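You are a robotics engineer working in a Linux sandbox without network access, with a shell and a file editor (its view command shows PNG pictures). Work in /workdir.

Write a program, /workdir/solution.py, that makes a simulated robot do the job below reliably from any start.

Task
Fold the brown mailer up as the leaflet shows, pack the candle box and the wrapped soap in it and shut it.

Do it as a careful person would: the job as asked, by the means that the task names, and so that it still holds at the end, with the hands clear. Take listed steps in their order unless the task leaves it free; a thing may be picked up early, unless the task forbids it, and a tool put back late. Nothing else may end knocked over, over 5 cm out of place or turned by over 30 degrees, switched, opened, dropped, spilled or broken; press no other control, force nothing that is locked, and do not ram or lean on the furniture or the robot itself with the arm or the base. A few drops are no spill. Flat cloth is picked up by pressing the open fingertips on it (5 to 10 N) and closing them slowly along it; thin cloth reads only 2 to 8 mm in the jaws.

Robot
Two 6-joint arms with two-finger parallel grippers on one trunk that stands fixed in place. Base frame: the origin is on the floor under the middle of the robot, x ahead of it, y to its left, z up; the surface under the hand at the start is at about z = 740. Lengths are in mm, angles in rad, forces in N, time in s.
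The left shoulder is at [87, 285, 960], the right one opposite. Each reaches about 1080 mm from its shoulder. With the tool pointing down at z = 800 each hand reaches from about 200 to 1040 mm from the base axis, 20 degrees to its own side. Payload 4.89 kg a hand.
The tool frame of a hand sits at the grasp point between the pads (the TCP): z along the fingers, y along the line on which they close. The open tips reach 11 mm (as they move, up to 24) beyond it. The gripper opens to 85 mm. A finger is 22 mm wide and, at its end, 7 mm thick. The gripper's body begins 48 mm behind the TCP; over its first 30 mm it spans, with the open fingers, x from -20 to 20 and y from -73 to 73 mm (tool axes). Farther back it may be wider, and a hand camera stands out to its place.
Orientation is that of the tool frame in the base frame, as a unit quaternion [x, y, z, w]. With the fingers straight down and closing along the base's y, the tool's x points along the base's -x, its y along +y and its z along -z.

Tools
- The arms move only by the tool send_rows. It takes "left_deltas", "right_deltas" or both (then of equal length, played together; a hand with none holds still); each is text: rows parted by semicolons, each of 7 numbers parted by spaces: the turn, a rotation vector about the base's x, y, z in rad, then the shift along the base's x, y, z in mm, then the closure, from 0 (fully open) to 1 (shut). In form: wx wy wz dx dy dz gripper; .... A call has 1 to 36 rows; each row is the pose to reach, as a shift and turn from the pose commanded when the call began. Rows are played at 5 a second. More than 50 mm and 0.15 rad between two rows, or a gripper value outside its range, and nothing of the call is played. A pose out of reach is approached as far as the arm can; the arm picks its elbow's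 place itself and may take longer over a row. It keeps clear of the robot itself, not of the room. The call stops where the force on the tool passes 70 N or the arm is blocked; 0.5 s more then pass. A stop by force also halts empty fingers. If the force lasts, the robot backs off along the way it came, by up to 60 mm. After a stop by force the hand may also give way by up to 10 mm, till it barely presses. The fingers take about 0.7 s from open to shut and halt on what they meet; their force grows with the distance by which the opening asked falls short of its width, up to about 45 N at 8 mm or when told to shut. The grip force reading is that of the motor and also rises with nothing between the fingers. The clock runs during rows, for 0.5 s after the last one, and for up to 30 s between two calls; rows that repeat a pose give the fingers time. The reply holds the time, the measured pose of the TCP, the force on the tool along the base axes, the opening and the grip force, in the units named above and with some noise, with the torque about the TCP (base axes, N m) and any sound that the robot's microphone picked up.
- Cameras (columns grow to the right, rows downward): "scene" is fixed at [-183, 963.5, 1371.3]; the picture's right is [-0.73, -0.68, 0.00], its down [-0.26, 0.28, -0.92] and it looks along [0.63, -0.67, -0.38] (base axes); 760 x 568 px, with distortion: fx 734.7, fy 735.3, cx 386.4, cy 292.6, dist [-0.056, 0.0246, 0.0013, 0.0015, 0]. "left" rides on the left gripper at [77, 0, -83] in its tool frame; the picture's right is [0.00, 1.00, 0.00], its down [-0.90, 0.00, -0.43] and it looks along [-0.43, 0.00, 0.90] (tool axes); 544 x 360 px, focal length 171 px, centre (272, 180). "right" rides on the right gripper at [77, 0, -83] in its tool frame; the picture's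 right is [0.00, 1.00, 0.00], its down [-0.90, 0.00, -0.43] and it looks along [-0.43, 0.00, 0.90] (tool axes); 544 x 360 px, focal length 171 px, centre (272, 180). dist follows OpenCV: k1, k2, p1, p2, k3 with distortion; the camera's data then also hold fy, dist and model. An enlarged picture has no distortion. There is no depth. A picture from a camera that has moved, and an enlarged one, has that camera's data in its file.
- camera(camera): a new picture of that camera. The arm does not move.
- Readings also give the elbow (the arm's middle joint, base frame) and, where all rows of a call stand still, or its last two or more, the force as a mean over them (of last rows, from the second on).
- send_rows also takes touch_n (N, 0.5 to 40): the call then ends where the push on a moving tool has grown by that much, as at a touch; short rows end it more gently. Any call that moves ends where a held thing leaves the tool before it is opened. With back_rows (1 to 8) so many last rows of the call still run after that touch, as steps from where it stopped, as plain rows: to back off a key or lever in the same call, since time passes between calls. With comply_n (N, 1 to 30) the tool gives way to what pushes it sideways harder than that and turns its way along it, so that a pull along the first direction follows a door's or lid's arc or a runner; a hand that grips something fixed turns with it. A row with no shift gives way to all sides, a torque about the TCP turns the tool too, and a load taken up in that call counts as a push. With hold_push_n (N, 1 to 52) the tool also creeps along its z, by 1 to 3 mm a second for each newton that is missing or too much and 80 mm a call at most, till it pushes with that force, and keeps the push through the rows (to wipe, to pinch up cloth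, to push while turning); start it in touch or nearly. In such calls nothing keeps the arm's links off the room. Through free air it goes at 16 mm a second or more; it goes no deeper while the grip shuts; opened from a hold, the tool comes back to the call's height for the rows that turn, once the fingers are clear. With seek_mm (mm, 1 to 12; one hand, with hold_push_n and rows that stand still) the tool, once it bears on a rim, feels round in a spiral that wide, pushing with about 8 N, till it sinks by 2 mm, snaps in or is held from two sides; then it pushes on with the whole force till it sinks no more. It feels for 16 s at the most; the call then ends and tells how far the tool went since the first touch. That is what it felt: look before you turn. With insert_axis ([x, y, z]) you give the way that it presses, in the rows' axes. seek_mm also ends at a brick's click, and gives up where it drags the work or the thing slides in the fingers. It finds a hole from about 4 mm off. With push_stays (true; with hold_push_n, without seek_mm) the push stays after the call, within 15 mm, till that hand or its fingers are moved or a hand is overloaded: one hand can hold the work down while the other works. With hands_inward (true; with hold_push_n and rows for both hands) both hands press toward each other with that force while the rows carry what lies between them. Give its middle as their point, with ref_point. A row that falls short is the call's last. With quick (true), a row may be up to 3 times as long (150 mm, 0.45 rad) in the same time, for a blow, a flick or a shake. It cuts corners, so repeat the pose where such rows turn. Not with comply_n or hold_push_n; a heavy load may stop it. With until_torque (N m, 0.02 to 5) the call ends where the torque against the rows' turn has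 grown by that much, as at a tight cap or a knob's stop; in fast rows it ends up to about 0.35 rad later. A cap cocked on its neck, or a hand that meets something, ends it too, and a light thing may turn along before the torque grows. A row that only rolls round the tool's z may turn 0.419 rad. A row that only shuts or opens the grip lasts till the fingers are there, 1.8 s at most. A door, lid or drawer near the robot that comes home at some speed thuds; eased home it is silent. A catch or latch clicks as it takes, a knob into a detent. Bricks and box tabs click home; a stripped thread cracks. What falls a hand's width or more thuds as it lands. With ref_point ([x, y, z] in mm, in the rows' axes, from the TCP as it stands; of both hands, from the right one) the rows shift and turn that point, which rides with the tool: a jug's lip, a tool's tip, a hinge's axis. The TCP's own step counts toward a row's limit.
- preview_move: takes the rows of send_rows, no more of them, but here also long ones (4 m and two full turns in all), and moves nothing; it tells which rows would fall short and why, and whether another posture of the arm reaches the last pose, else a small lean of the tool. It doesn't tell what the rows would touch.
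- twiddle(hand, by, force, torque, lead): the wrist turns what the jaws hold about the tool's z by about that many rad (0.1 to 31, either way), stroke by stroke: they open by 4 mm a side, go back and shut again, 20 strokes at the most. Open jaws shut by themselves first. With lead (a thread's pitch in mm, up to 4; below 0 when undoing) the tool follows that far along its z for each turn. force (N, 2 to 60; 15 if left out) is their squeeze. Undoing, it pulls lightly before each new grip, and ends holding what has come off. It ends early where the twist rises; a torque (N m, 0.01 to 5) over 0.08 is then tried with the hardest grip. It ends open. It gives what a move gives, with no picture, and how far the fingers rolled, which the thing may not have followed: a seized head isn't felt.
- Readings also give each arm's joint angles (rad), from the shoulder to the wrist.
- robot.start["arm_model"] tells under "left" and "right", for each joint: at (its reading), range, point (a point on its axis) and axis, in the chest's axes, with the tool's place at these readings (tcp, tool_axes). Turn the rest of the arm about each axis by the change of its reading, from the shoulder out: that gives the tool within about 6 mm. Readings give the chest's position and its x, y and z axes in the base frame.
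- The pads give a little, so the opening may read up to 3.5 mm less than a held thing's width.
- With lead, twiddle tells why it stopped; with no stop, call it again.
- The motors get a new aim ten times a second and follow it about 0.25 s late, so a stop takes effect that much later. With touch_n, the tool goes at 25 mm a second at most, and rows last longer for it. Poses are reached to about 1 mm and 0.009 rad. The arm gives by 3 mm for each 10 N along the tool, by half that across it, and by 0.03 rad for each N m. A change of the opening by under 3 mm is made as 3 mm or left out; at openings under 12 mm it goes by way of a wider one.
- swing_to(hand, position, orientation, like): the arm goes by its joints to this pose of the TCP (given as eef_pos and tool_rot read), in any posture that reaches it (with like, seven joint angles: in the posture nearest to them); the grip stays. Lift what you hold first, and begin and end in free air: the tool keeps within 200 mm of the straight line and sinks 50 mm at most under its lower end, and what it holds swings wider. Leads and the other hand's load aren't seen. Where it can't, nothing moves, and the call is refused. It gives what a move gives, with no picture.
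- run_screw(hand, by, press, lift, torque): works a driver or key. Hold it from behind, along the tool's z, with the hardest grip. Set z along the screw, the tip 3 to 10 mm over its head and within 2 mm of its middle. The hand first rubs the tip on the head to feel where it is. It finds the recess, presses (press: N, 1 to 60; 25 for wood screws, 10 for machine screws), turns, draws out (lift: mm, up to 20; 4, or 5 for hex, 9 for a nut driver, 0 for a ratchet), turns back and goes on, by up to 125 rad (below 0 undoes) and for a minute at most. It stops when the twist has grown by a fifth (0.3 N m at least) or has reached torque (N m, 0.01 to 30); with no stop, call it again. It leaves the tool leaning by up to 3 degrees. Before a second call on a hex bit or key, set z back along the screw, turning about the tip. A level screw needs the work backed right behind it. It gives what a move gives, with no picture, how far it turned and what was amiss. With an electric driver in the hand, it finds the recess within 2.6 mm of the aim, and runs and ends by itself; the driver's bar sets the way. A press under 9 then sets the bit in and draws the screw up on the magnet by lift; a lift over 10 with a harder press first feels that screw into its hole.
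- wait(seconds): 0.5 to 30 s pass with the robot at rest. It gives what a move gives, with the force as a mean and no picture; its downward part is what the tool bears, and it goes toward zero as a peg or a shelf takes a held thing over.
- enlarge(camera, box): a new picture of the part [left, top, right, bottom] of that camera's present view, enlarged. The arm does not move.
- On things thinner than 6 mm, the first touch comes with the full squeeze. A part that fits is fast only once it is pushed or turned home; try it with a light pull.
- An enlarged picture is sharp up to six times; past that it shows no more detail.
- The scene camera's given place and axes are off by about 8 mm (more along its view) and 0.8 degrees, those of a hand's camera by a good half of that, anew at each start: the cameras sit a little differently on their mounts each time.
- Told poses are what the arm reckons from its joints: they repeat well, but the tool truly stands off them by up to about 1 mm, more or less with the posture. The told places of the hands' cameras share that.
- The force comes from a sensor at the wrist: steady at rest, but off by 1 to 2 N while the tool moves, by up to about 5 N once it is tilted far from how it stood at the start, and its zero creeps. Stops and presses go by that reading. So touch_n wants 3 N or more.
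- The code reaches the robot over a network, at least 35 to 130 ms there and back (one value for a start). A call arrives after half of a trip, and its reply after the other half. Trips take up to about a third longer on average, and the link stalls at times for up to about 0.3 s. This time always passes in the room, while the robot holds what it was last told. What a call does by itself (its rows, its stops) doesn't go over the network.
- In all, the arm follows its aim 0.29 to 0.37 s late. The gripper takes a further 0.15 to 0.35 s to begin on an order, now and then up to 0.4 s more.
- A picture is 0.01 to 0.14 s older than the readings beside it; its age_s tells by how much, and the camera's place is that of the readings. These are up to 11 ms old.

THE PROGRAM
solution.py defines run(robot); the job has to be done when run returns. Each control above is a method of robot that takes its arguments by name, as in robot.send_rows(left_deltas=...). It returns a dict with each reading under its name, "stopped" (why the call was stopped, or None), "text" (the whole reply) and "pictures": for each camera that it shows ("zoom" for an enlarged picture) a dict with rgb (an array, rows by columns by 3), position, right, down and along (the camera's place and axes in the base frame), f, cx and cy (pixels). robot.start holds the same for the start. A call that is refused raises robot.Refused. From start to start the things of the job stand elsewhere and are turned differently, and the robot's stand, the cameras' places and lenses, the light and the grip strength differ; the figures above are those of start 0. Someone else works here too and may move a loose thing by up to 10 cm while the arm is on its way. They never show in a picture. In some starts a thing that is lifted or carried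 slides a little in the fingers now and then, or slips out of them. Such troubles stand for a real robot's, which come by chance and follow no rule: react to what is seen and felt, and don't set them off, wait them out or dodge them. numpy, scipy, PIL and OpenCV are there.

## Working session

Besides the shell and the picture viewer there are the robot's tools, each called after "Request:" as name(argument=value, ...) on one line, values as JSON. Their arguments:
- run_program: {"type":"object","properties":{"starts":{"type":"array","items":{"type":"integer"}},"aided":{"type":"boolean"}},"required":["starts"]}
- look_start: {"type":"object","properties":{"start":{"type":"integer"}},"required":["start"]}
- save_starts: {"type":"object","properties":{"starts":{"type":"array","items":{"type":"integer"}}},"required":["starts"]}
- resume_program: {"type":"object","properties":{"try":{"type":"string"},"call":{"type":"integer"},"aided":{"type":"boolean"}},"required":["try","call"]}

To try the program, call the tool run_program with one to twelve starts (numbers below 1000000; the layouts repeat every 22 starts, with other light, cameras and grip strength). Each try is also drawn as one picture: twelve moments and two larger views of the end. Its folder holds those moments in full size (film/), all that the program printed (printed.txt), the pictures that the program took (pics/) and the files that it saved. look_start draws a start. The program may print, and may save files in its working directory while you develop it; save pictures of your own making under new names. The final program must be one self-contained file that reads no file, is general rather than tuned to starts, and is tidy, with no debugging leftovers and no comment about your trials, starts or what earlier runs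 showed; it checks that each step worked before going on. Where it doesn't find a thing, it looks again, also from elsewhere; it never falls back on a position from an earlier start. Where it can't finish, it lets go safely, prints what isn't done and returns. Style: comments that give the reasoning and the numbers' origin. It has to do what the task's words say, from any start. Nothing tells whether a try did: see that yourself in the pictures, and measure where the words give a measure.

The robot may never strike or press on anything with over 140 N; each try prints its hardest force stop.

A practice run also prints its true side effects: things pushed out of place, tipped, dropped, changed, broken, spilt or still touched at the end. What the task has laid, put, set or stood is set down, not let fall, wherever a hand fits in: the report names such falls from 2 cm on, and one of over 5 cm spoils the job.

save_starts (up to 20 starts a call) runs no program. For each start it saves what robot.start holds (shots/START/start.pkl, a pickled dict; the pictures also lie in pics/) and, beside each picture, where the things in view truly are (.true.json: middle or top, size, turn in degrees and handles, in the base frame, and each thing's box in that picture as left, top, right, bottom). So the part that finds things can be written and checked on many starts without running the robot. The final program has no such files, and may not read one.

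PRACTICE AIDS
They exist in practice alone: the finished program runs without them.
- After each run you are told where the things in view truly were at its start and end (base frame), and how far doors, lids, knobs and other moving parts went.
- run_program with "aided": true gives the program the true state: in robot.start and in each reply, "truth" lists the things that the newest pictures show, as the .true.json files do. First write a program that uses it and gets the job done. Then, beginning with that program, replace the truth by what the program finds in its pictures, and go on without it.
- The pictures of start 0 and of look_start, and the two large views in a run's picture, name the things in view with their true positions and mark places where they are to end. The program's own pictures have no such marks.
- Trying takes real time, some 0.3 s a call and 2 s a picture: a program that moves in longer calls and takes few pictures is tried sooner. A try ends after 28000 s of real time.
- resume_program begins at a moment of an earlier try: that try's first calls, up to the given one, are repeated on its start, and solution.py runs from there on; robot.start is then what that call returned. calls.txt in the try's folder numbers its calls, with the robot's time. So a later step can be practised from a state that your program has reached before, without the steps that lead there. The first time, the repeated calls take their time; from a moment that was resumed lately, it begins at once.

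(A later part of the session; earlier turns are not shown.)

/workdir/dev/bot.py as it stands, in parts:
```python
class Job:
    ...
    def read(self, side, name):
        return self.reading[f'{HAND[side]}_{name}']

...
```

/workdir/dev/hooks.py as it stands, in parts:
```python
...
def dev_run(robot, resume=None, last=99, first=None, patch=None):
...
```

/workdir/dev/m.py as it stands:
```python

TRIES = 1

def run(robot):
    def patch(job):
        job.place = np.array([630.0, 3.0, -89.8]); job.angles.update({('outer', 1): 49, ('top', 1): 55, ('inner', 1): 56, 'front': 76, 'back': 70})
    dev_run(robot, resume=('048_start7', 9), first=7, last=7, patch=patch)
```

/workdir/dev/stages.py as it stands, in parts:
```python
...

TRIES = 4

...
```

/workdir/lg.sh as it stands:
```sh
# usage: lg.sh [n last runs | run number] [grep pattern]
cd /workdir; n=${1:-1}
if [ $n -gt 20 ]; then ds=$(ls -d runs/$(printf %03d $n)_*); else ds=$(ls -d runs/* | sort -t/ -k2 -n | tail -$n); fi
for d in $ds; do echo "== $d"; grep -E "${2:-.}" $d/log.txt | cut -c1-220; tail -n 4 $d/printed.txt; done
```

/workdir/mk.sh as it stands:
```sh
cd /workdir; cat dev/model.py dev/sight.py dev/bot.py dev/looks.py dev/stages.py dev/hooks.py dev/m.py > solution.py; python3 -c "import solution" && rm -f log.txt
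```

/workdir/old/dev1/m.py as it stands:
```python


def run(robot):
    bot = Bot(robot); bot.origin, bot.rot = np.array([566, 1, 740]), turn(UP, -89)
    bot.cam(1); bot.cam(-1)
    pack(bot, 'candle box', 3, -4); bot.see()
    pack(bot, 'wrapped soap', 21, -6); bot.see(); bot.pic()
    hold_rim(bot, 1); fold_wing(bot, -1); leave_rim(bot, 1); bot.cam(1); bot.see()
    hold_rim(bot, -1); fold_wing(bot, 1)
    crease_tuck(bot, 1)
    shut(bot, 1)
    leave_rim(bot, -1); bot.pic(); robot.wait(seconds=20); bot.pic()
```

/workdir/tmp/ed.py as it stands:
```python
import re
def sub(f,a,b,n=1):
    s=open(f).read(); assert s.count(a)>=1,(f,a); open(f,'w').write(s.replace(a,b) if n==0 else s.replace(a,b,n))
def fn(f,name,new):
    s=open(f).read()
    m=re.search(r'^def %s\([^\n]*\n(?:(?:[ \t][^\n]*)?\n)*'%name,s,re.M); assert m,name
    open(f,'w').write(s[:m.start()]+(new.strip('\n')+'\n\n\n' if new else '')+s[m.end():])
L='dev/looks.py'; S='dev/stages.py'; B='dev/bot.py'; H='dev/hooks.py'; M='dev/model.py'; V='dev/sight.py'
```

```bash
cd /workdir; sh lg.sh 1 'STEP|press_ears:[345]|raise_side|squeeze|latch|fold_side|>>|LOOK|TROUBLE' | cut -c1-150 | head -60
```

```text
== runs/053_start7
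STEP 7 roll and latch the right wall from call 126 t=537
  press_ears:3 #132 l[-111 -1 49] F[0 -1 3] w21 g0 (-0) d[-1 1 -1] B=90 Rbe=87
  press_ears:4 #133 l[-111 1 46] F[-0 -2 11] w22 g1 (0) d[-1 2 -1] B=92 L=-4
  raise_side:6 #134 r[92 -8 62] F[0 -1 -1] w55 g1 (2) d[-5 4 -2] Ri=59 Ro=76 Rfe=85 Rbe=89 Rw=-2
  fold_side:9 #135 l[-111 1 50] F[0 -0 -0] w21 g0 (-1) d[-19 6 -3] Ro=60 Rfe=84 Rbe=84 Lbe=84
      >> stopped in row 12 (right hand): the force on the tool passed its limit at 73 N (the readings are from after the stop); the commanded pose is 
  fold_side:10 #136 r[88 -4 56] F[3 0 5] w43 g27 (2) d[2 5 -1] Rt=8 Ri=100 Ro=92 Lfe=60 Rfe=148 Rbe=96 F=92
TROUBLE Trying to roll and latch the right wall: stopped in row 12 (right hand): the force on the tool passed its limit at 73 N (the readings are from
  LOOK look 635.3 19.7 -90.7 err 0.3 0.7 0.3 F=76/76 L=0/-1 Rbe=84/84 Lbe=89/86 Rfe=83/84 Lfe=90/65 B=73/74 Ro=51/52 Rt=14/33 Ri=84/64
TROUBLE GIVE UP roll and latch the right wall four tries have failed
Trying to roll and latch the right wall: stopped in row 12 (right hand): the force on the tool passed its limit at 73 N (the readings are from after t
GIVE UP roll and latch the right wall four tries have failed
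```

```bash
cd /workdir && python3 - <<'E'
exec(open('tmp/ed.py').read())
open('dev/m.py','w').write('''

def run(robot):
    dev_run(robot)
''')
sub(S,"TRIES = 4","TRIES = 3")
sub(S,"four tries have failed","every try has failed")
E
sh mk.sh
```

```text
(no output)
```

Request:
run_program(starts=[0,1,3,4,8,9], aided=true)

```text
start 0: the program ran to its end; ended at 447 s after 179 calls; force stops 0; side effects: none; picture: runs/054_start0/film.png
truly, at the start (base frame, mm): brown mailer middle [760.0, 44.0, 741.0], turned -64.0 degrees; candle box middle [778.0, 467.0, 749.0], turned 83.0 degrees; brown mailer inside top [764.0, 46.0, 743.0], turned -64.0 degrees; wrapped soap middle [661.0, -410.0, 750.0], turned 5.0 degrees; brown mailer right front ear middle [735.0, -115.0, 741.0], turned to -0.0 degrees (shut 90.0, open 0.0); brown mailer right wall top middle [836.0, -113.0, 741.0], turned to 0.0 degrees (shut 90.0, open 0.0); brown mailer right inner wall middle [850.0, -144.0, 741.0], turned to 0.0 degrees (shut 90.0, open 0.0); brown mailer right outer wall middle [820.0, -82.0, 741.0], turned to 0.0 degrees (shut 90.0, open 0.0); brown mailer front wall middle [676.0, 4.0, 741.0], turned to 0.0 degrees (shut 90.0, open 0.0); brown mailer right back ear middle [900.0, -35.0, 741.0], turned to 0.0 degrees (shut 90.0, open 0.0); brown mailer left inner wall middle [669.0, 233.0, 741.0], turned to 0.0 degrees (shut 90.0, open 0.0); brown mailer left wall top middle [684.0, 202.0, 741.0], turned to 0.0 degrees (shut 90.0, open 0.0); brown mailer back wall middle [844.0, 85.0, 741.0], turned to -0.0 degrees (shut 90.0, open 0.0); brown mailer left back ear middle [785.0, 203.0, 741.0], turned to 0.0 degrees (shut 90.0, open 0.0); brown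 mailer left front ear middle [620.0, 124.0, 741.0], turned to -0.0 degrees (shut 90.0, open 0.0); brown mailer left outer wall middle [699.0, 170.0, 741.0], turned to 0.0 degrees (shut 90.0, open 0.0)
truly, at the end (base frame, mm): brown mailer middle [680.0, 2.0, 741.0], turned -92.0 degrees; candle box middle [778.0, 467.0, 749.0], turned 83.0 degrees; brown mailer inside top [684.0, 2.0, 743.0], turned -92.0 degrees; wrapped soap middle [661.0, -410.0, 750.0], turned 5.0 degrees; brown mailer right wall top middle [676.0, -146.0, 793.0], turned to 41.8 degrees (shut 90.0, open 0.0); brown mailer right inner wall middle [677.0, -117.0, 809.0], turned to 65.0 degrees (shut 90.0, open 0.0); brown mailer left inner wall middle [686.0, 211.0, 742.0], turned to 0.2 degrees (shut 90.0, open 0.0); brown mailer right lid wing middle [781.0, -121.0, 858.0], turned to 0.0 degrees (shut 90.0, open 0.0); brown mailer left lid wing middle [788.0, 120.0, 858.0], turned to -1.4 degrees (shut 90.0, open 0.0); brown mailer left wall top middle [685.0, 177.0, 742.0], turned to -0.2 degrees (shut 90.0, open 0.0); brown mailer left front ear middle [634.0, 120.0, 779.0], turned to 65.5 degrees (shut 90.0, open 0.0); brown mailer right outer wall middle [677.0, -126.0, 766.0], turned to 50.2 degrees (shut 90.0, open 0.0); brown mailer right front ear middle [631.0, -104.0, 779.0], turned to 84.4 degrees (shut 90.0, open 0.0); brown mailer left back ear middle [731.0, 117.0, 778.0], turned to 66.1 degrees (shut 90.0, open 0.0); brown mailer right back ear middle [723.0, -106.0, 779.0], turned to 84.1 degrees (shut 90.0, open 0.0); brown mailer left outer wall middle [684.0, 142.0, 742.0], turned to 0.1 degrees (shut 90.0, open 0.0)
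truly, parts that move: brown mailer right front ear turns from 90 (shut) to 0 (open) degrees: -0 at the start, -12.1 to 160.8 on the way, 84.4 at the end; brown mailer right wall top turns from 90 (shut) to 0 (open) degrees: 0 at the start, -0.1 to 76.6 on the way, 41.8 at the end; brown mailer right inner wall turns from 90 (shut) to 0 (open) degrees: 0 at the start, 0 to 114.5 on the way, 65 at the end; brown mailer right outer wall turns from 90 (shut) to 0 (open) degrees: 0 at the start, 0 to 90.4 on the way, 50.2 at the end; brown mailer front wall turns from 90 (shut) to 0 (open) degrees: 0 at the start, 0 to 143.5 on the way, 69.2 at the end; brown mailer right back ear turns from 90 (shut) to 0 (open) degrees: 0 at the start, -17.5 to 161.8 on the way, 84.1 at the end; brown mailer left inner wall turns from 90 (shut) to 0 (open) degrees: 0 at the start, 0 to 0.9 on the way, 0.2 at the end; brown mailer left wall top turns from 90 (shut) to 0 (open) degrees: 0 at the start, -0.3 to 1.2 on the way, -0.2 at the end
Trying to roll and latch the right wall: the tabs have not clicked home.
Trying to roll and latch the right wall: the fingers have missed the ears.
Trying to roll and latch the right wall: the fingers have missed the ears.
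GIVE UP roll and latch the right wall every try has failed

start 1: the program ran to its end; ended at 750 s after 317 calls; force stops 0; side effects: none; picture: runs/054_start1/film.png
truly, at the start (base frame, mm): brown mailer middle [719.0, 64.0, 741.0], turned -27.0 degrees; candle box middle [608.0, 369.0, 749.0], turned 70.0 degrees; brown mailer inside top [720.0, 68.0, 743.0], turned -27.0 degrees; wrapped soap middle [740.0, -285.0, 750.0], turned 83.0 degrees; brown mailer left inner wall middle [532.0, 159.0, 741.0], turned to 0.0 degrees (shut 90.0, open 0.0); brown mailer left wall top middle [563.0, 143.0, 741.0], turned to 0.0 degrees (shut 90.0, open 0.0); brown mailer left back ear middle [642.0, 206.0, 741.0], turned to 0.0 degrees (shut 90.0, open 0.0); brown mailer left outer wall middle [594.0, 127.0, 741.0], turned to 0.0 degrees (shut 90.0, open 0.0); brown mailer left lid wing middle [695.0, 284.0, 741.0], turned to 0.0 degrees (shut 90.0, open 0.0); brown mailer left front ear middle [559.0, 42.0, 741.0], turned to -0.0 degrees (shut 90.0, open 0.0); brown mailer front wall middle [677.0, -19.0, 741.0], turned to 0.0 degrees (shut 90.0, open 0.0); brown mailer back wall middle [761.0, 147.0, 741.0], turned to -0.0 degrees (shut 90.0, open 0.0); brown mailer right front ear middle [795.0, -78.0, 741.0], turned to -0.0 degrees (shut 90.0, open 0.0); brown mailer lid middle [802.0, 229.0, 741.0], turned to -0.0 degrees (shut 90.0, open 0.0)
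truly, at the end (base frame, mm): brown mailer right wall top middle [675.0, -106.0, 804.0], turned to 93.5 degrees (shut 90.0, open 0.0); brown mailer left wall top middle [675.0, 105.0, 804.0], turned to 93.5 degrees (shut 90.0, open 0.0); brown mailer right outer wall middle [675.0, -109.0, 773.0], turned to 89.6 degrees (shut 90.0, open 0.0); brown mailer left outer wall middle [675.0, 108.0, 773.0], turned to 89.6 degrees (shut 90.0, open 0.0); brown mailer right lid wing middle [674.0, -96.0, 781.0], turned to 94.1 degrees (shut 90.0, open 0.0); brown mailer right inner wall middle [675.0, -102.0, 773.0], turned to 85.8 degrees (shut 90.0, open 0.0); brown mailer left lid wing middle [674.0, 96.0, 781.0], turned to 91.1 degrees (shut 90.0, open 0.0); brown mailer left inner wall middle [675.0, 101.0, 773.0], turned to 85.9 degrees (shut 90.0, open 0.0); brown mailer lid middle [675.0, 0.0, 804.0], turned to 89.3 degrees (shut 90.0, open 0.0); brown mailer tuck flap middle [616.0, 0.0, 776.0], turned to 90.4 degrees (shut 90.0, open 0.0); brown mailer front wall middle [613.0, 0.0, 773.0], turned to 89.2 degrees (shut 90.0, open 0.0); stamp tin lid middle [965.0, -550.0, 778.0], turned -90.0 degrees
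truly, parts that move: brown mailer left inner wall turns from 90 (shut) to 0 (open) degrees: 0 at the start, 0 to 108.1 on the way, 85.9 at the end; brown mailer left wall top turns from 90 (shut) to 0 (open) degrees: 0 at the start, -0.3 to 98.2 on the way, 93.5 at the end; brown mailer left back ear turns from 90 (shut) to 0 (open) degrees: 0 at the start, -19.1 to 162.7 on the way, 89.6 at the end; brown mailer left outer wall turns from 90 (shut) to 0 (open) degrees: 0 at the start, 0 to 90.4 on the way, 89.6 at the end; brown mailer left lid wing turns from 90 (shut) to 0 (open) degrees: 0 at the start, -1.1 to 172 on the way, 91.1 at the end; brown mailer left front ear turns from 90 (shut) to 0 (open) degrees: -0 at the start, -12.4 to 161.4 on the way, 89.5 at the end; brown mailer front wall turns from 90 (shut) to 0 (open) degrees: 0 at the start, -0.1 to 143.7 on the way, 89.2 at the end; brown mailer back wall turns from 90 (shut) to 0 (open) degrees: -0 at the start, -0.1 to 145.8 on the way, 91.1 at the end
Trying to slide the blank to the edge: it has slipped out of the fingers.

start 3: the program ran to its end; ended at 755 s after 303 calls; force stops 0; side effects: none; picture: runs/054_start3/film.png
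truly, at the start (base frame, mm): brown mailer middle [747.0, -68.0, 741.0], turned -107.0 degrees; candle box middle [787.0, 336.0, 749.0], turned -164.0 degrees; brown mailer inside top [750.0, -69.0, 743.0], turned -107.0 degrees; wrapped soap middle [636.0, -421.0, 750.0], turned -142.0 degrees; brown mailer left front ear middle [697.0, 85.0, 741.0], turned to -0.0 degrees (shut 90.0, open 0.0); brown mailer right inner wall middle [687.0, -268.0, 741.0], turned to 0.0 degrees (shut 90.0, open 0.0); brown mailer right wall top middle [696.0, -235.0, 741.0], turned to 0.0 degrees (shut 90.0, open 0.0); brown mailer right outer wall middle [706.0, -202.0, 741.0], turned to 0.0 degrees (shut 90.0, open 0.0); brown mailer front wall middle [658.0, -41.0, 741.0], turned to 0.0 degrees (shut 90.0, open 0.0); brown mailer right front ear middle [621.0, -168.0, 741.0], turned to -0.0 degrees (shut 90.0, open 0.0); brown mailer left wall top middle [797.0, 100.0, 741.0], turned to 0.0 degrees (shut 90.0, open 0.0); brown mailer left outer wall middle [787.0, 66.0, 741.0], turned to 0.0 degrees (shut 90.0, open 0.0); brown mailer left inner wall middle [807.0, 132.0, 741.0], turned to 0.0 degrees (shut 90.0, open 0.0); brown mailer right back ear middle [796.0, -221.0, 741.0], turned to 0.0 degrees (shut 90.0, open 0.0); brown mailer right lid wing middle [890.0, -236.0, 741.0], turned to 0.0 degrees (shut 90.0, open 0.0); brown mailer left back ear middle [872.0, 33.0, 741.0], turned to 0.0 degrees (shut 90.0, open 0.0)
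truly, at the end (base frame, mm): brown mailer middle [677.0, 3.0, 741.0], turned -90.0 degrees; candle box middle [748.0, 461.0, 749.0], turned -163.0 degrees; brown mailer inside top [681.0, 3.0, 743.0], turned -90.0 degrees; wrapped soap middle [636.0, -421.0, 750.0], turned -142.0 degrees; brown mailer left lid wing middle [743.0, 123.0, 865.0], turned to -1.3 degrees (shut 90.0, open 0.0); brown mailer right lid wing middle [744.0, -117.0, 865.0], turned to -1.1 degrees (shut 90.0, open 0.0); brown mailer left inner wall middle [676.0, 211.0, 752.0], turned to -0.8 degrees (shut 90.0, open 0.0); brown mailer right wall top middle [678.0, -102.0, 804.0], turned to 92.1 degrees (shut 90.0, open 0.0); brown mailer left wall top middle [676.0, 178.0, 744.0], turned to 13.4 degrees (shut 90.0, open 0.0); brown mailer left front ear middle [642.0, 114.0, 772.0], turned to 76.2 degrees (shut 90.0, open 0.0); brown mailer right outer wall middle [678.0, -106.0, 773.0], turned to 89.6 degrees (shut 90.0, open 0.0); brown mailer left outer wall middle [677.0, 143.0, 742.0], turned to 1.1 degrees (shut 90.0, open 0.0); brown mailer right inner wall middle [678.0, -99.0, 773.0], turned to 87.2 degrees (shut 90.0, open 0.0); brown mailer left back ear middle [712.0, 113.0, 773.0], turned to 79.3 degrees (shut 90.0, open 0.0); brown mailer right back ear middle [712.0, -102.0, 773.0], turned to 89.5 degrees (shut 90.0, open 0.0); brown mailer tuck flap middle [746.0, 3.0, 952.0], turned to 1.1 degrees (shut 90.0, open 0.0)
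truly, parts that move: brown mailer left front ear turns from 90 (shut) to 0 (open) degrees: -0 at the start, -12.2 to 159.8 on the way, 76.2 at the end; brown mailer right inner wall turns from 90 (shut) to 0 (open) degrees: 0 at the start, 0 to 122.7 on the way, 87.2 at the end; brown mailer right wall top turns from 90 (shut) to 0 (open) degrees: 0 at the start, -1.3 to 92.3 on the way, 92.1 at the end; brown mailer right outer wall turns from 90 (shut) to 0 (open) degrees: 0 at the start, 0 to 90.5 on the way, 89.6 at the end; brown mailer front wall turns from 90 (shut) to 0 (open) degrees: 0 at the start, 0 to 143.6 on the way, 90 at the end; brown mailer right front ear turns from 90 (shut) to 0 (open) degrees: -0 at the start, -12.2 to 161.9 on the way, 89.5 at the end; brown mailer left wall top turns from 90 (shut) to 0 (open) degrees: 0 at the start, -0.3 to 13.4 on the way, 13.4 at the end; brown mailer left outer wall turns from 90 (shut) to 0 (open) degrees: 0 at the start, 0 to 4.3 on the way, 1.1 at the end
Trying to roll and latch the right wall: the tabs have not clicked home.
Trying to roll and latch the right wall: the tabs have not clicked home.
Trying to roll and latch the left wall: the double wall is not between the fingers.
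Trying to roll and latch the left wall: the double wall is not between the fingers.
Trying to roll and latch the left wall: the double wall is not between the fingers.
GIVE UP roll and latch the left wall every try has failed

start 4: the program ran to its end; ended at 686 s after 284 calls; force stops 0; side effects: none; picture: runs/054_start4/film.png
truly, at the start (base frame, mm): brown mailer middle [789.0, -66.0, 741.0], turned 42.0 degrees; candle box middle [800.0, 417.0, 749.0], turned -3.0 degrees; brown mailer inside top [786.0, -63.0, 743.0], turned 42.0 degrees; wrapped soap middle [833.0, -317.0, 750.0], turned -118.0 degrees; brown mailer left inner wall middle [632.0, -204.0, 741.0], turned to 0.0 degrees (shut 90.0, open 0.0); brown mailer left wall top middle [658.0, -182.0, 741.0], turned to 0.0 degrees (shut 90.0, open 0.0); brown mailer left front ear middle [750.0, -222.0, 741.0], turned to -0.0 degrees (shut 90.0, open 0.0); brown mailer left outer wall middle [684.0, -158.0, 741.0], turned to 0.0 degrees (shut 90.0, open 0.0); brown mailer left back ear middle [629.0, -85.0, 741.0], turned to 0.0 degrees (shut 90.0, open 0.0); brown mailer front wall middle [850.0, -135.0, 741.0], turned to 0.0 degrees (shut 90.0, open 0.0); brown mailer left lid wing middle [575.0, -7.0, 741.0], turned to 0.0 degrees (shut 90.0, open 0.0); brown mailer back wall middle [727.0, 4.0, 741.0], turned to -0.0 degrees (shut 90.0, open 0.0)
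truly, at the end (base frame, mm): brown mailer right wall top middle [695.0, -108.0, 804.0], turned to 92.8 degrees (shut 90.0, open 0.0); brown mailer left wall top middle [686.0, 102.0, 804.0], turned to 93.6 degrees (shut 90.0, open 0.0); brown mailer right outer wall middle [695.0, -111.0, 773.0], turned to 89.6 degrees (shut 90.0, open 0.0); brown mailer left outer wall middle [686.0, 105.0, 773.0], turned to 89.6 degrees (shut 90.0, open 0.0); brown mailer right lid wing middle [694.0, -100.0, 781.0], turned to 90.9 degrees (shut 90.0, open 0.0); brown mailer left lid wing middle [686.0, 94.0, 781.0], turned to 90.8 degrees (shut 90.0, open 0.0); brown mailer right inner wall middle [695.0, -104.0, 773.0], turned to 86.5 degrees (shut 90.0, open 0.0); brown mailer left inner wall middle [686.0, 98.0, 773.0], turned to 85.7 degrees (shut 90.0, open 0.0); brown mailer lid middle [691.0, -3.0, 804.0], turned to 89.4 degrees (shut 90.0, open 0.0); brown mailer tuck flap middle [631.0, -6.0, 775.0], turned to 90.2 degrees (shut 90.0, open 0.0); brown mailer front wall middle [628.0, -6.0, 773.0], turned to 89.2 degrees (shut 90.0, open 0.0); brown mailer back wall middle [751.0, 0.0, 773.0], turned to 91.1 degrees (shut 90.0, open 0.0); stamp tin lid middle [965.0, -500.0, 778.0], turned -90.0 degrees; stamp tin middle [965.0, -500.0, 760.0], turned -90.0 degrees
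truly, parts that move: brown mailer left inner wall turns from 90 (shut) to 0 (open) degrees: 0 at the start, 0 to 108.3 on the way, 85.7 at the end; brown mailer left wall top turns from 90 (shut) to 0 (open) degrees: 0 at the start, -0.3 to 99.2 on the way, 93.6 at the end; brown mailer left front ear turns from 90 (shut) to 0 (open) degrees: -0 at the start, -12.5 to 161.7 on the way, 89.5 at the end; brown mailer left outer wall turns from 90 (shut) to 0 (open) degrees: 0 at the start, 0 to 90.4 on the way, 89.6 at the end; brown mailer left back ear turns from 90 (shut) to 0 (open) degrees: 0 at the start, -17.7 to 160.9 on the way, 89.6 at the end; brown mailer front wall turns from 90 (shut) to 0 (open) degrees: 0 at the start, 0 to 143.7 on the way, 89.2 at the end; brown mailer left lid wing turns from 90 (shut) to 0 (open) degrees: 0 at the start, -1.6 to 171.6 on the way, 90.8 at the end; brown mailer back wall turns from 90 (shut) to 0 (open) degrees: -0 at the start, -0 to 145.4 on the way, 91.1 at the end

start 8: the program ran to its end; ended at 496 s after 204 calls; force stops 0; side effects: none; picture: runs/054_start8/film.png
truly, at the start (base frame, mm): brown mailer middle [751.0, 10.0, 741.0], turned -128.0 degrees; candle box middle [1009.0, 254.0, 749.0], turned -123.0 degrees; brown mailer inside top [754.0, 7.0, 743.0], turned -128.0 degrees; wrapped soap middle [844.0, -429.0, 750.0], turned 54.0 degrees; brown mailer right back ear middle [741.0, -151.0, 741.0], turned to 0.0 degrees (shut 90.0, open 0.0); brown mailer right lid wing middle [821.0, -200.0, 741.0], turned to 0.0 degrees (shut 90.0, open 0.0); brown mailer right inner wall middle [621.0, -154.0, 741.0], turned to 0.0 degrees (shut 90.0, open 0.0); brown mailer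 right wall top middle [642.0, -127.0, 741.0], turned to 0.0 degrees (shut 90.0, open 0.0); brown mailer right outer wall middle [664.0, -100.0, 741.0], turned to 0.0 degrees (shut 90.0, open 0.0); brown mailer back wall middle [824.0, -48.0, 741.0], turned to -0.0 degrees (shut 90.0, open 0.0); brown mailer lid middle [896.0, -105.0, 741.0], turned to -0.0 degrees (shut 90.0, open 0.0); brown mailer right front ear middle [597.0, -37.0, 741.0], turned to -0.0 degrees (shut 90.0, open 0.0); brown mailer front wall middle [678.0, 68.0, 741.0], turned to 0.0 degrees (shut 90.0, open 0.0); brown mailer left front ear middle [762.0, 171.0, 741.0], turned to -0.0 degrees (shut 90.0, open 0.0); brown mailer tuck flap middle [964.0, -160.0, 741.0], turned to -0.0 degrees (shut 90.0, open 0.0); brown mailer left outer wall middle [838.0, 119.0, 741.0], turned to 0.0 degrees (shut 90.0, open 0.0)
truly, at the end (base frame, mm): brown mailer middle [699.0, -11.0, 741.0], turned -88.0 degrees; candle box middle [907.0, 433.0, 749.0], turned -124.0 degrees; brown mailer inside top [703.0, -11.0, 743.0], turned -88.0 degrees; wrapped soap middle [844.0, -429.0, 750.0], turned 54.0 degrees; brown mailer left lid wing middle [773.0, 112.0, 864.0], turned to -1.4 degrees (shut 90.0, open 0.0); brown mailer right lid wing middle [781.0, -128.0, 864.0], turned to -0.6 degrees (shut 90.0, open 0.0); brown mailer left inner wall middle [692.0, 198.0, 742.0], turned to 0.2 degrees (shut 90.0, open 0.0); brown mailer right wall top middle [703.0, -116.0, 806.0], turned to 69.6 degrees (shut 90.0, open 0.0); brown mailer left wall top middle [693.0, 164.0, 742.0], turned to -0.2 degrees (shut 90.0, open 0.0); brown mailer left front ear middle [656.0, 104.0, 774.0], turned to 66.2 degrees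 (shut 90.0, open 0.0); brown mailer right front ear middle [665.0, -117.0, 774.0], turned to 89.5 degrees (shut 90.0, open 0.0); brown mailer left back ear middle [735.0, 107.0, 775.0], turned to 65.3 degrees (shut 90.0, open 0.0); brown mailer right outer wall middle [703.0, -119.0, 773.0], turned to 89.7 degrees (shut 90.0, open 0.0); brown mailer left outer wall middle [694.0, 129.0, 742.0], turned to 0.1 degrees (shut 90.0, open 0.0); brown mailer right inner wall middle [702.0, -111.0, 776.0], turned to 107.0 degrees (shut 90.0, open 0.0); brown mailer right back ear middle [740.0, -114.0, 775.0], turned to 89.7 degrees (shut 90.0, open 0.0)
truly, parts that move: brown mailer right back ear turns from 90 (shut) to 0 (open) degrees: 0 at the start, -17.2 to 158.1 on the way, 89.7 at the end; brown mailer right lid wing turns from 90 (shut) to 0 (open) degrees: 0 at the start, -4.8 to 0.6 on the way, -0.6 at the end; brown mailer right inner wall turns from 90 (shut) to 0 (open) degrees: 0 at the start, 0 to 111.3 on the way, 107 at the end; brown mailer right wall top turns from 90 (shut) to 0 (open) degrees: 0 at the start, -0.1 to 98.2 on the way, 69.6 at the end; brown mailer right outer wall turns from 90 (shut) to 0 (open) degrees: 0 at the start, 0 to 90.5 on the way, 89.7 at the end; brown mailer back wall turns from 90 (shut) to 0 (open) degrees: -0 at the start, -0 to 145.1 on the way, 83 at the end; brown mailer lid turns from 90 (shut) to 0 (open) degrees: -0 at the start, -4.7 to 9.7 on the way, -0.8 at the end; brown mailer right front ear turns from 90 (shut) to 0 (open) degrees: -0 at the start, -11.1 to 165.5 on the way, 89.5 at the end
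Trying to fold the front wall: a pose is out of reach.
Trying to roll and latch the right wall: the tabs have not clicked home.
Trying to roll and latch the right wall: the tabs have not clicked home.
Trying to roll and latch the right wall: the fingers have missed the ears.
GIVE UP roll and latch the right wall every try has failed

start 9: the program ran to its end; ended at 848 s after 346 calls; force stops 0; side effects: none; picture: runs/054_start9/film.png
truly, at the start (base frame, mm): brown mailer middle [805.0, -85.0, 741.0], turned 152.0 degrees; candle box middle [683.0, 271.0, 749.0], turned 146.0 degrees; brown mailer inside top [804.0, -89.0, 743.0], turned 152.0 degrees; wrapped soap middle [816.0, -378.0, 750.0], turned 169.0 degrees; brown mailer right lid wing middle [612.0, -193.0, 741.0], turned to 0.0 degrees (shut 90.0, open 0.0); brown mailer tuck flap middle [678.0, -326.0, 741.0], turned to -0.0 degrees (shut 90.0, open 0.0); brown mailer lid middle [719.0, -248.0, 741.0], turned to -0.0 degrees (shut 90.0, open 0.0); brown mailer right back ear middle [645.0, -104.0, 741.0], turned to 0.0 degrees (shut 90.0, open 0.0); brown mailer back wall middle [762.0, -168.0, 741.0], turned to -0.0 degrees (shut 90.0, open 0.0); brown mailer right inner wall middle [621.0, 13.0, 741.0], turned to 0.0 degrees (shut 90.0, open 0.0); brown mailer left lid wing middle [825.0, -306.0, 741.0], turned to 0.0 degrees (shut 90.0, open 0.0); brown mailer right front ear middle [732.0, 58.0, 741.0], turned to -0.0 degrees (shut 90.0, open 0.0); brown mailer right wall top middle [651.0, -3.0, 741.0], turned to 0.0 degrees (shut 90.0, open 0.0); brown mailer right outer wall middle [682.0, -20.0, 741.0], turned to 0.0 degrees (shut 90.0, open 0.0); brown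 mailer left back ear middle [879.0, -229.0, 741.0], turned to 0.0 degrees (shut 90.0, open 0.0); brown mailer front wall middle [849.0, -3.0, 741.0], turned to 0.0 degrees (shut 90.0, open 0.0)
truly, at the end (base frame, mm): brown mailer right wall top middle [696.0, -115.0, 804.0], turned to 91.5 degrees (shut 90.0, open 0.0); brown mailer left wall top middle [698.0, 95.0, 804.0], turned to 93.5 degrees (shut 90.0, open 0.0); brown mailer right outer wall middle [696.0, -119.0, 773.0], turned to 89.6 degrees (shut 90.0, open 0.0); brown mailer left outer wall middle [698.0, 98.0, 773.0], turned to 89.6 degrees (shut 90.0, open 0.0); brown mailer left lid wing middle [698.0, 86.0, 781.0], turned to 90.9 degrees (shut 90.0, open 0.0); brown mailer right lid wing middle [695.0, -105.0, 781.0], turned to 94.2 degrees (shut 90.0, open 0.0); brown mailer right inner wall middle [696.0, -112.0, 773.0], turned to 87.8 degrees (shut 90.0, open 0.0); brown mailer left inner wall middle [698.0, 91.0, 773.0], turned to 85.9 degrees (shut 90.0, open 0.0); brown mailer lid middle [697.0, -10.0, 804.0], turned to 89.0 degrees (shut 90.0, open 0.0); brown mailer tuck flap middle [638.0, -9.0, 776.0], turned to 90.6 degrees (shut 90.0, open 0.0); brown mailer front wall middle [635.0, -9.0, 773.0], turned to 89.2 degrees (shut 90.0, open 0.0); brown mailer back wall middle [758.0, -11.0, 773.0], turned to 91.2 degrees (shut 90.0, open 0.0)
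truly, parts that move: brown mailer right lid wing turns from 90 (shut) to 0 (open) degrees: 0 at the start, -1.7 to 172 on the way, 94.2 at the end; brown mailer tuck flap turns from 90 (shut) to 0 (open) degrees: -0 at the start, -0.5 to 115 on the way, 90.6 at the end; brown mailer lid turns from 90 (shut) to 0 (open) degrees: -0 at the start, -7.4 to 89 on the way, 89 at the end; brown mailer right back ear turns from 90 (shut) to 0 (open) degrees: 0 at the start, -17.3 to 161.8 on the way, 89.6 at the end; brown mailer back wall turns from 90 (shut) to 0 (open) degrees: -0 at the start, -0 to 145.1 on the way, 91.2 at the end; brown mailer right inner wall turns from 90 (shut) to 0 (open) degrees: 0 at the start, 0 to 123 on the way, 87.8 at the end; brown mailer left lid wing turns from 90 (shut) to 0 (open) degrees: 0 at the start, -2.1 to 171.6 on the way, 90.9 at the end; brown mailer right front ear turns from 90 (shut) to 0 (open) degrees: -0 at the start, -12.3 to 161.1 on the way, 89.5 at the end
Trying to roll and latch the right wall: the tabs have not clicked home.
Trying to roll and latch the left wall: the double wall is not between the fingers.
```

```bash
cd /workdir; for s in 0 3 8 9 1 4; do echo "== $s"; sed -n '/STEP 7/,/LOOK/p' runs/054_start$s/log.txt | grep -E 'crease_side:11|press_ears:[34]|raise_side|squeeze|latch:[0-9] |latch:1[0-2]|fold_side|>>' | cut -c3-130 | head -15; done
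```

```text
== 0
crease_side:11 #116 r[49 -7 83] F[1 1 6] w76 g2 (7) d[-3 1 0] Ri=11 Rt=50 Ro=90 Rfe=90 Rbe=99
press_ears:3 #120 l[-111 1 52] F[0 -0 6] w22 g0 (1) d[-2 1 0] 
press_ears:4 #121 l[-112 2 47] F[1 -1 8] w23 g0 (1) d[-2 1 0] Ro=45 Rfe=88 Rbe=87
raise_side:3 #122 r[92 -8 64] F[2 3 3] w56 g0 (12) d[-2 1 0] Rt=62 Ri=11 Ro=90 Rfe=90 Rbe=90
fold_side:9 #123 l[-112 1 48] F[-0 -1 5] w22 g0 (2) d[-2 1 0] 
fold_side:10 #124 r[98 -8 19] F[-1 0 2] w33 g0 (5) d[-2 1 0] Ri=83 Ro=88 Rt=77 F=91
latch:4 #125 r[95 -8 20] F[-1 1 0] w30 g1 (6) d[-2 1 0] Ri=82
squeeze:1 #126 r[104 -8 20] F[2 1 0] w9 g31 (6) d[-1 1 0] Ri=111 Rt=70 Lbe=83 Lfe=82
squeeze:4 #127 r[104 -8 20] F[-1 1 0] w24 g1 (6) d[-1 1 0] Ri=105 Rt=65
latch:6 #128 r[105 38 21] F[1 -0 2] w24 g1 (6) d[4 12 5] Ri=102 Ro=90 Lfe=75 Lbe=78 Lw=-2
squeeze:1 #129 r[103 37 21] F[1 -2 2] w10 g45 (4) d[-1 15 2] Ri=114 Lfe=79 Lbe=81 B=91
squeeze:4 #130 r[104 37 20] F[-2 1 0] w24 g1 (6) d[-1 15 2] Ri=107
latch:8 #131 r[112 37 18] F[-6 -1 9] w25 g3 (7) d[2 16 2] Ri=109 Rt=69 Lfe=77
latch:11 #132 r[112 37 17] F[-4 -3 30] w24 g2 (6) d[2 16 2] 
latch:11 #133 r[112 36 16] F[-4 -4 44] w24 g1 (5) d[2 16 2] 
== 3
crease_side:11 #136 r[51 -8 83] F[2 1 6] w76 g2 (8) d[-3 2 0] Ri=10 Rt=49 Ro=90 Rfe=92 Rbe=99
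press_ears:3 #140 l[-111 1 51] F[0 -1 6] w20 g0 (-1) d[-2 1 0] Rfe=88
press_ears:4 #141 l[-111 1 51] F[-0 -2 11] w21 g0 (0) d[-2 1 0] 
raise_side:3 #142 r[93 -8 64] F[1 2 1] w56 g0 (11) d[-2 1 0] Rt=62 Ri=11 Ro=90 Rfe=90 Rbe=90
fold_side:9 #143 l[-112 1 51] F[0 0 4] w20 g0 (1) d[-2 1 0] 
fold_side:10 #144 r[100 -8 20] F[-2 0 1] w34 g1 (6) d[-2 1 0] Ri=84 Ro=89 Rt=76 F=91
latch:4 #145 r[97 -8 20] F[-1 1 0] w31 g1 (6) d[-2 1 0] 
squeeze:1 #146 r[105 -8 20] F[1 -2 2] w9 g50 (5) d[0 2 0] Ri=111 Rt=69 Lfe=82 Lbe=85
squeeze:4 #147 r[105 -8 20] F[-2 -0 -0] w24 g0 (5) d[0 2 0] Ri=102
latch:6 #148 r[106 37 22] F[2 0 4] w24 g2 (4) d[5 10 4] Ro=90 Rt=65 Lfe=77 Lbe=82 B=89
squeeze:1 #149 r[105 36 21] F[1 -2 4] w10 g48 (5) d[1 13 2] Ri=115 Lfe=81
squeeze:4 #150 r[105 36 21] F[-2 2 -0] w24 g1 (7) d[1 13 1] Ri=106 B=82
latch:8 #151 r[113 36 18] F[-7 -1 10] w24 g3 (7) d[3 14 1] Ri=109 Rt=70
latch:11 #152 r[113 36 17] F[-4 -3 30] w24 g2 (6) d[3 14 1] Lfe=79
latch:11 #153 r[113 36 16] F[-3 -3 45] w24 g1 (5) d[3 14 1] 
== 8
crease_side:11 #128 r[51 -7 84] F[3 -0 7] w76 g3 (6) d[-2 1 0] Ri=11 Rt=48 Ro=90 Rfe=91 Rbe=98
press_ears:3 #132 l[-112 0 51] F[-0 0 6] w20 g0 (0) d[-1 -0 0] 
press_ears:4 #133 l[-112 0 50] F[-1 -0 12] w20 g0 (0) d[-1 -0 0] 
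raise_side:3 #134 r[94 -8 64] F[3 -1 2] w56 g0 (12) d[-1 -0 0] Rt=62 Ri=11 Ro=90 Rfe=90 Rbe=90
fold_side:9 #135 l[-112 -0 51] F[-1 0 3] w20 g0 (2) d[-1 -0 0] 
fold_side:10 #136 r[100 -8 20] F[-1 0 2] w34 g1 (4) d[-1 -0 0] Ri=60 Rt=98 F=91
latch:4 #137 r[97 -8 20] F[-1 0 0] w31 g1 (4) d[-0 -0 0] Ri=59
squeeze:1 #138 r[105 -8 22] F[-0 -1 4] w9 g26 (5) d[-0 1 0] Ri=110 Rt=70 Lfe=83 Lbe=81
squeeze:4 #139 r[105 -8 20] F[0 -0 0] w24 g0 (5) d[-0 1 0] 
latch:6 #140 r[105 37 20] F[1 0 -2] w24 g0 (5) d[-0 1 0] B=89
squeeze:1 #141 r[105 37 20] F[1 1 -1] w9 g53 (5) d[-0 -0 0] 
squeeze:4 #142 r[105 37 19] F[-0 -0 -2] w24 g1 (5) d[-0 -0 0] Ri=101
latch:8 #143 r[113 37 19] F[-3 -1 8] w25 g6 (9) d[6 2 -1] Ri=103 Lfe=78 B=83
latch:11 #144 r[113 36 17] F[-2 -2 30] w25 g5 (7) d[6 2 -1] 
latch:11 #145 r[113 36 17] F[-1 -2 45] w25 g6 (7) d[6 2 -1] 
== 9
crease_side:11 #152 r[51 -8 83] F[1 1 6] w76 g2 (8) d[-4 1 1] Ri=11 Rt=48 Ro=90 Rfe=90 Rbe=98
press_ears:3 #156 l[-112 1 52] F[-0 0 6] w21 g0 (0) d[-4 0 -0] 
press_ears:4 #157 l[-112 0 49] F[-0 -0 10] w22 g0 (0) d[-4 0 -0] Ro=45 Rfe=88 Rbe=88
raise_side:3 #158 r[93 -8 64] F[2 -0 2] w56 g0 (12) d[-4 0 -0] Rt=60 Ri=12 Ro=90 Rfe=90 Rbe=90
fold_side:9 #159 l[-112 1 49] F[-1 0 4] w22 g0 (2) d[-4 0 -0] 
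fold_side:10 #160 r[100 -8 20] F[-2 0 2] w34 g1 (5) d[-4 1 -0] Ro=89 Ri=85 Rt=76 F=91
latch:4 #161 r[97 -8 20] F[-2 1 0] w30 g0 (5) d[-3 0 -0] 
squeeze:1 #162 r[105 -8 20] F[-0 1 0] w9 g46 (6) d[-1 1 -0] Ri=110 Rt=70 Lbe=84 Lfe=82
squeeze:4 #163 r[105 -8 20] F[-3 0 1] w24 g0 (6) d[-1 1 -0] Ri=104 Rt=66
latch:6 #164 r[106 37 20] F[1 -1 2] w24 g1 (6) d[4 11 5] Ro=90 Lbe=80 Lfe=74 Lw=-2 B=90
squeeze:1 #165 r[104 37 20] F[1 -4 3] w10 g45 (6) d[0 13 3] Ri=115 Lfe=78 Lbe=83
squeeze:4 #166 r[104 36 20] F[-2 0 1] w24 g1 (6) d[0 13 3] Ri=106
latch:8 #167 r[113 37 18] F[-7 -1 11] w25 g3 (6) d[2 14 2] Ri=109 Rt=69 Lfe=76
latch:11 #168 r[113 36 17] F[-7 -2 29] w24 g2 (6) d[2 14 2] 
latch:11 #169 r[113 36 16] F[-3 -5 45] w24 g2 (5) d[2 14 2] 
== 1
crease_side:11 #183 r[50 -8 82] F[3 -0 6] w76 g2 (7) d[-3 1 1] Ri=11 Rt=50 Ro=90 Rfe=90 Rbe=99
press_ears:3 #187 l[-111 1 52] F[1 -1 7] w21 g0 (1) d[-2 -0 1] Rfe=86
press_ears:4 #188 l[-111 1 50] F[0 -1 11] w22 g0 (0) d[-2 -0 1] Rfe=88 Rbe=88
raise_side:3 #189 r[94 -8 64] F[2 0 2] w56 g0 (12) d[-2 -0 1] Rt=61 Ri=12 Ro=90 Rfe=90 Rbe=90 Rw=-2
fold_side:9 #190 l[-111 0 51] F[-1 -1 5] w21 g0 (2) d[-2 -0 1] 
fold_side:10 #191 r[99 -8 20] F[-1 1 3] w33 g0 (6) d[-2 -0 1] Ri=61 Rt=98 F=91
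latch:4 #192 r[96 -8 20] F[-1 1 1] w31 g0 (5) d[-2 -0 1] Ri=59
squeeze:1 #193 r[105 -8 21] F[1 1 2] w9 g34 (6) d[-1 1 -0] Ri=110 Rt=70 Lfe=82 Lbe=83
squeeze:4 #194 r[105 -8 20] F[0 0 0] w24 g0 (6) d[-1 1 -0] Ri=102 Rt=77
latch:6 #195 r[105 37 20] F[0 -2 -1] w24 g0 (6) d[-1 1 -0] B=91
squeeze:1 #196 r[105 37 20] F[2 -0 0] w9 g47 (8) d[-1 1 -0] Rt=79
squeeze:4 #197 r[105 37 20] F[0 -2 -0] w24 g0 (6) d[-1 1 -0] Ri=100
    >> heard: click, click
latch:8 #198 r[113 37 17] F[-5 -2 9] w25 g4 (6) d[0 1 -0] Ri=98 Rt=82
latch:11 #199 r[113 37 15] F[-3 -4 27] w24 g2 (5) d[0 1 -0] Ri=86 Rt=94
== 4
crease_side:11 #150 r[51 -8 83] F[1 -2 6] w76 g2 (7) d[-3 1 0] Ri=11 Rt=49 Ro=90 Rfe=90 Rbe=98
press_ears:3 #154 l[-111 0 51] F[-1 0 5] w18 g0 (-0) d[-3 1 0] Rfe=88 Rbe=86
press_ears:4 #155 l[-111 1 50] F[-1 -2 12] w19 g0 (-0) d[-3 1 0] 
raise_side:3 #156 r[93 -8 64] F[2 -0 2] w56 g0 (12) d[-3 1 0] Rt=61 Ri=10 Ro=90 Rfe=90 Rbe=90
fold_side:9 #157 l[-111 0 50] F[-1 -1 4] w18 g0 (2) d[-3 1 0] 
fold_side:10 #158 r[100 -8 20] F[-2 -0 3] w34 g1 (5) d[-3 1 0] Ri=84 Ro=89 Rt=76 F=91
latch:4 #159 r[97 -8 21] F[-2 0 1] w30 g1 (5) d[-2 -0 0] 
squeeze:1 #160 r[104 -8 20] F[-1 -1 1] w9 g22 (6) d[-1 1 0] Ri=111 Rt=69 Lfe=83 Lbe=82
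squeeze:4 #161 r[104 -8 21] F[-2 -0 1] w24 g0 (5) d[-1 1 0] Ri=102 Rt=67
latch:6 #162 r[105 37 21] F[1 -3 3] w25 g1 (4) d[5 11 5] Ro=90 Rt=64 Lfe=77 Lbe=78 Lw=-2 B=90
squeeze:1 #163 r[104 36 20] F[1 -6 6] w10 g43 (6) d[-0 14 2] Ri=115 Lfe=80 B=88
squeeze:4 #164 r[105 37 19] F[-2 -2 1] w24 g1 (5) d[-0 14 2] Ri=107 B=82
latch:8 #165 r[114 37 18] F[-5 -3 10] w24 g2 (6) d[3 15 1] Ri=110 Rt=70 Lfe=78
latch:11 #166 r[114 37 17] F[-4 -5 30] w24 g2 (6) d[3 15 1] 
    >> heard: click, click
```

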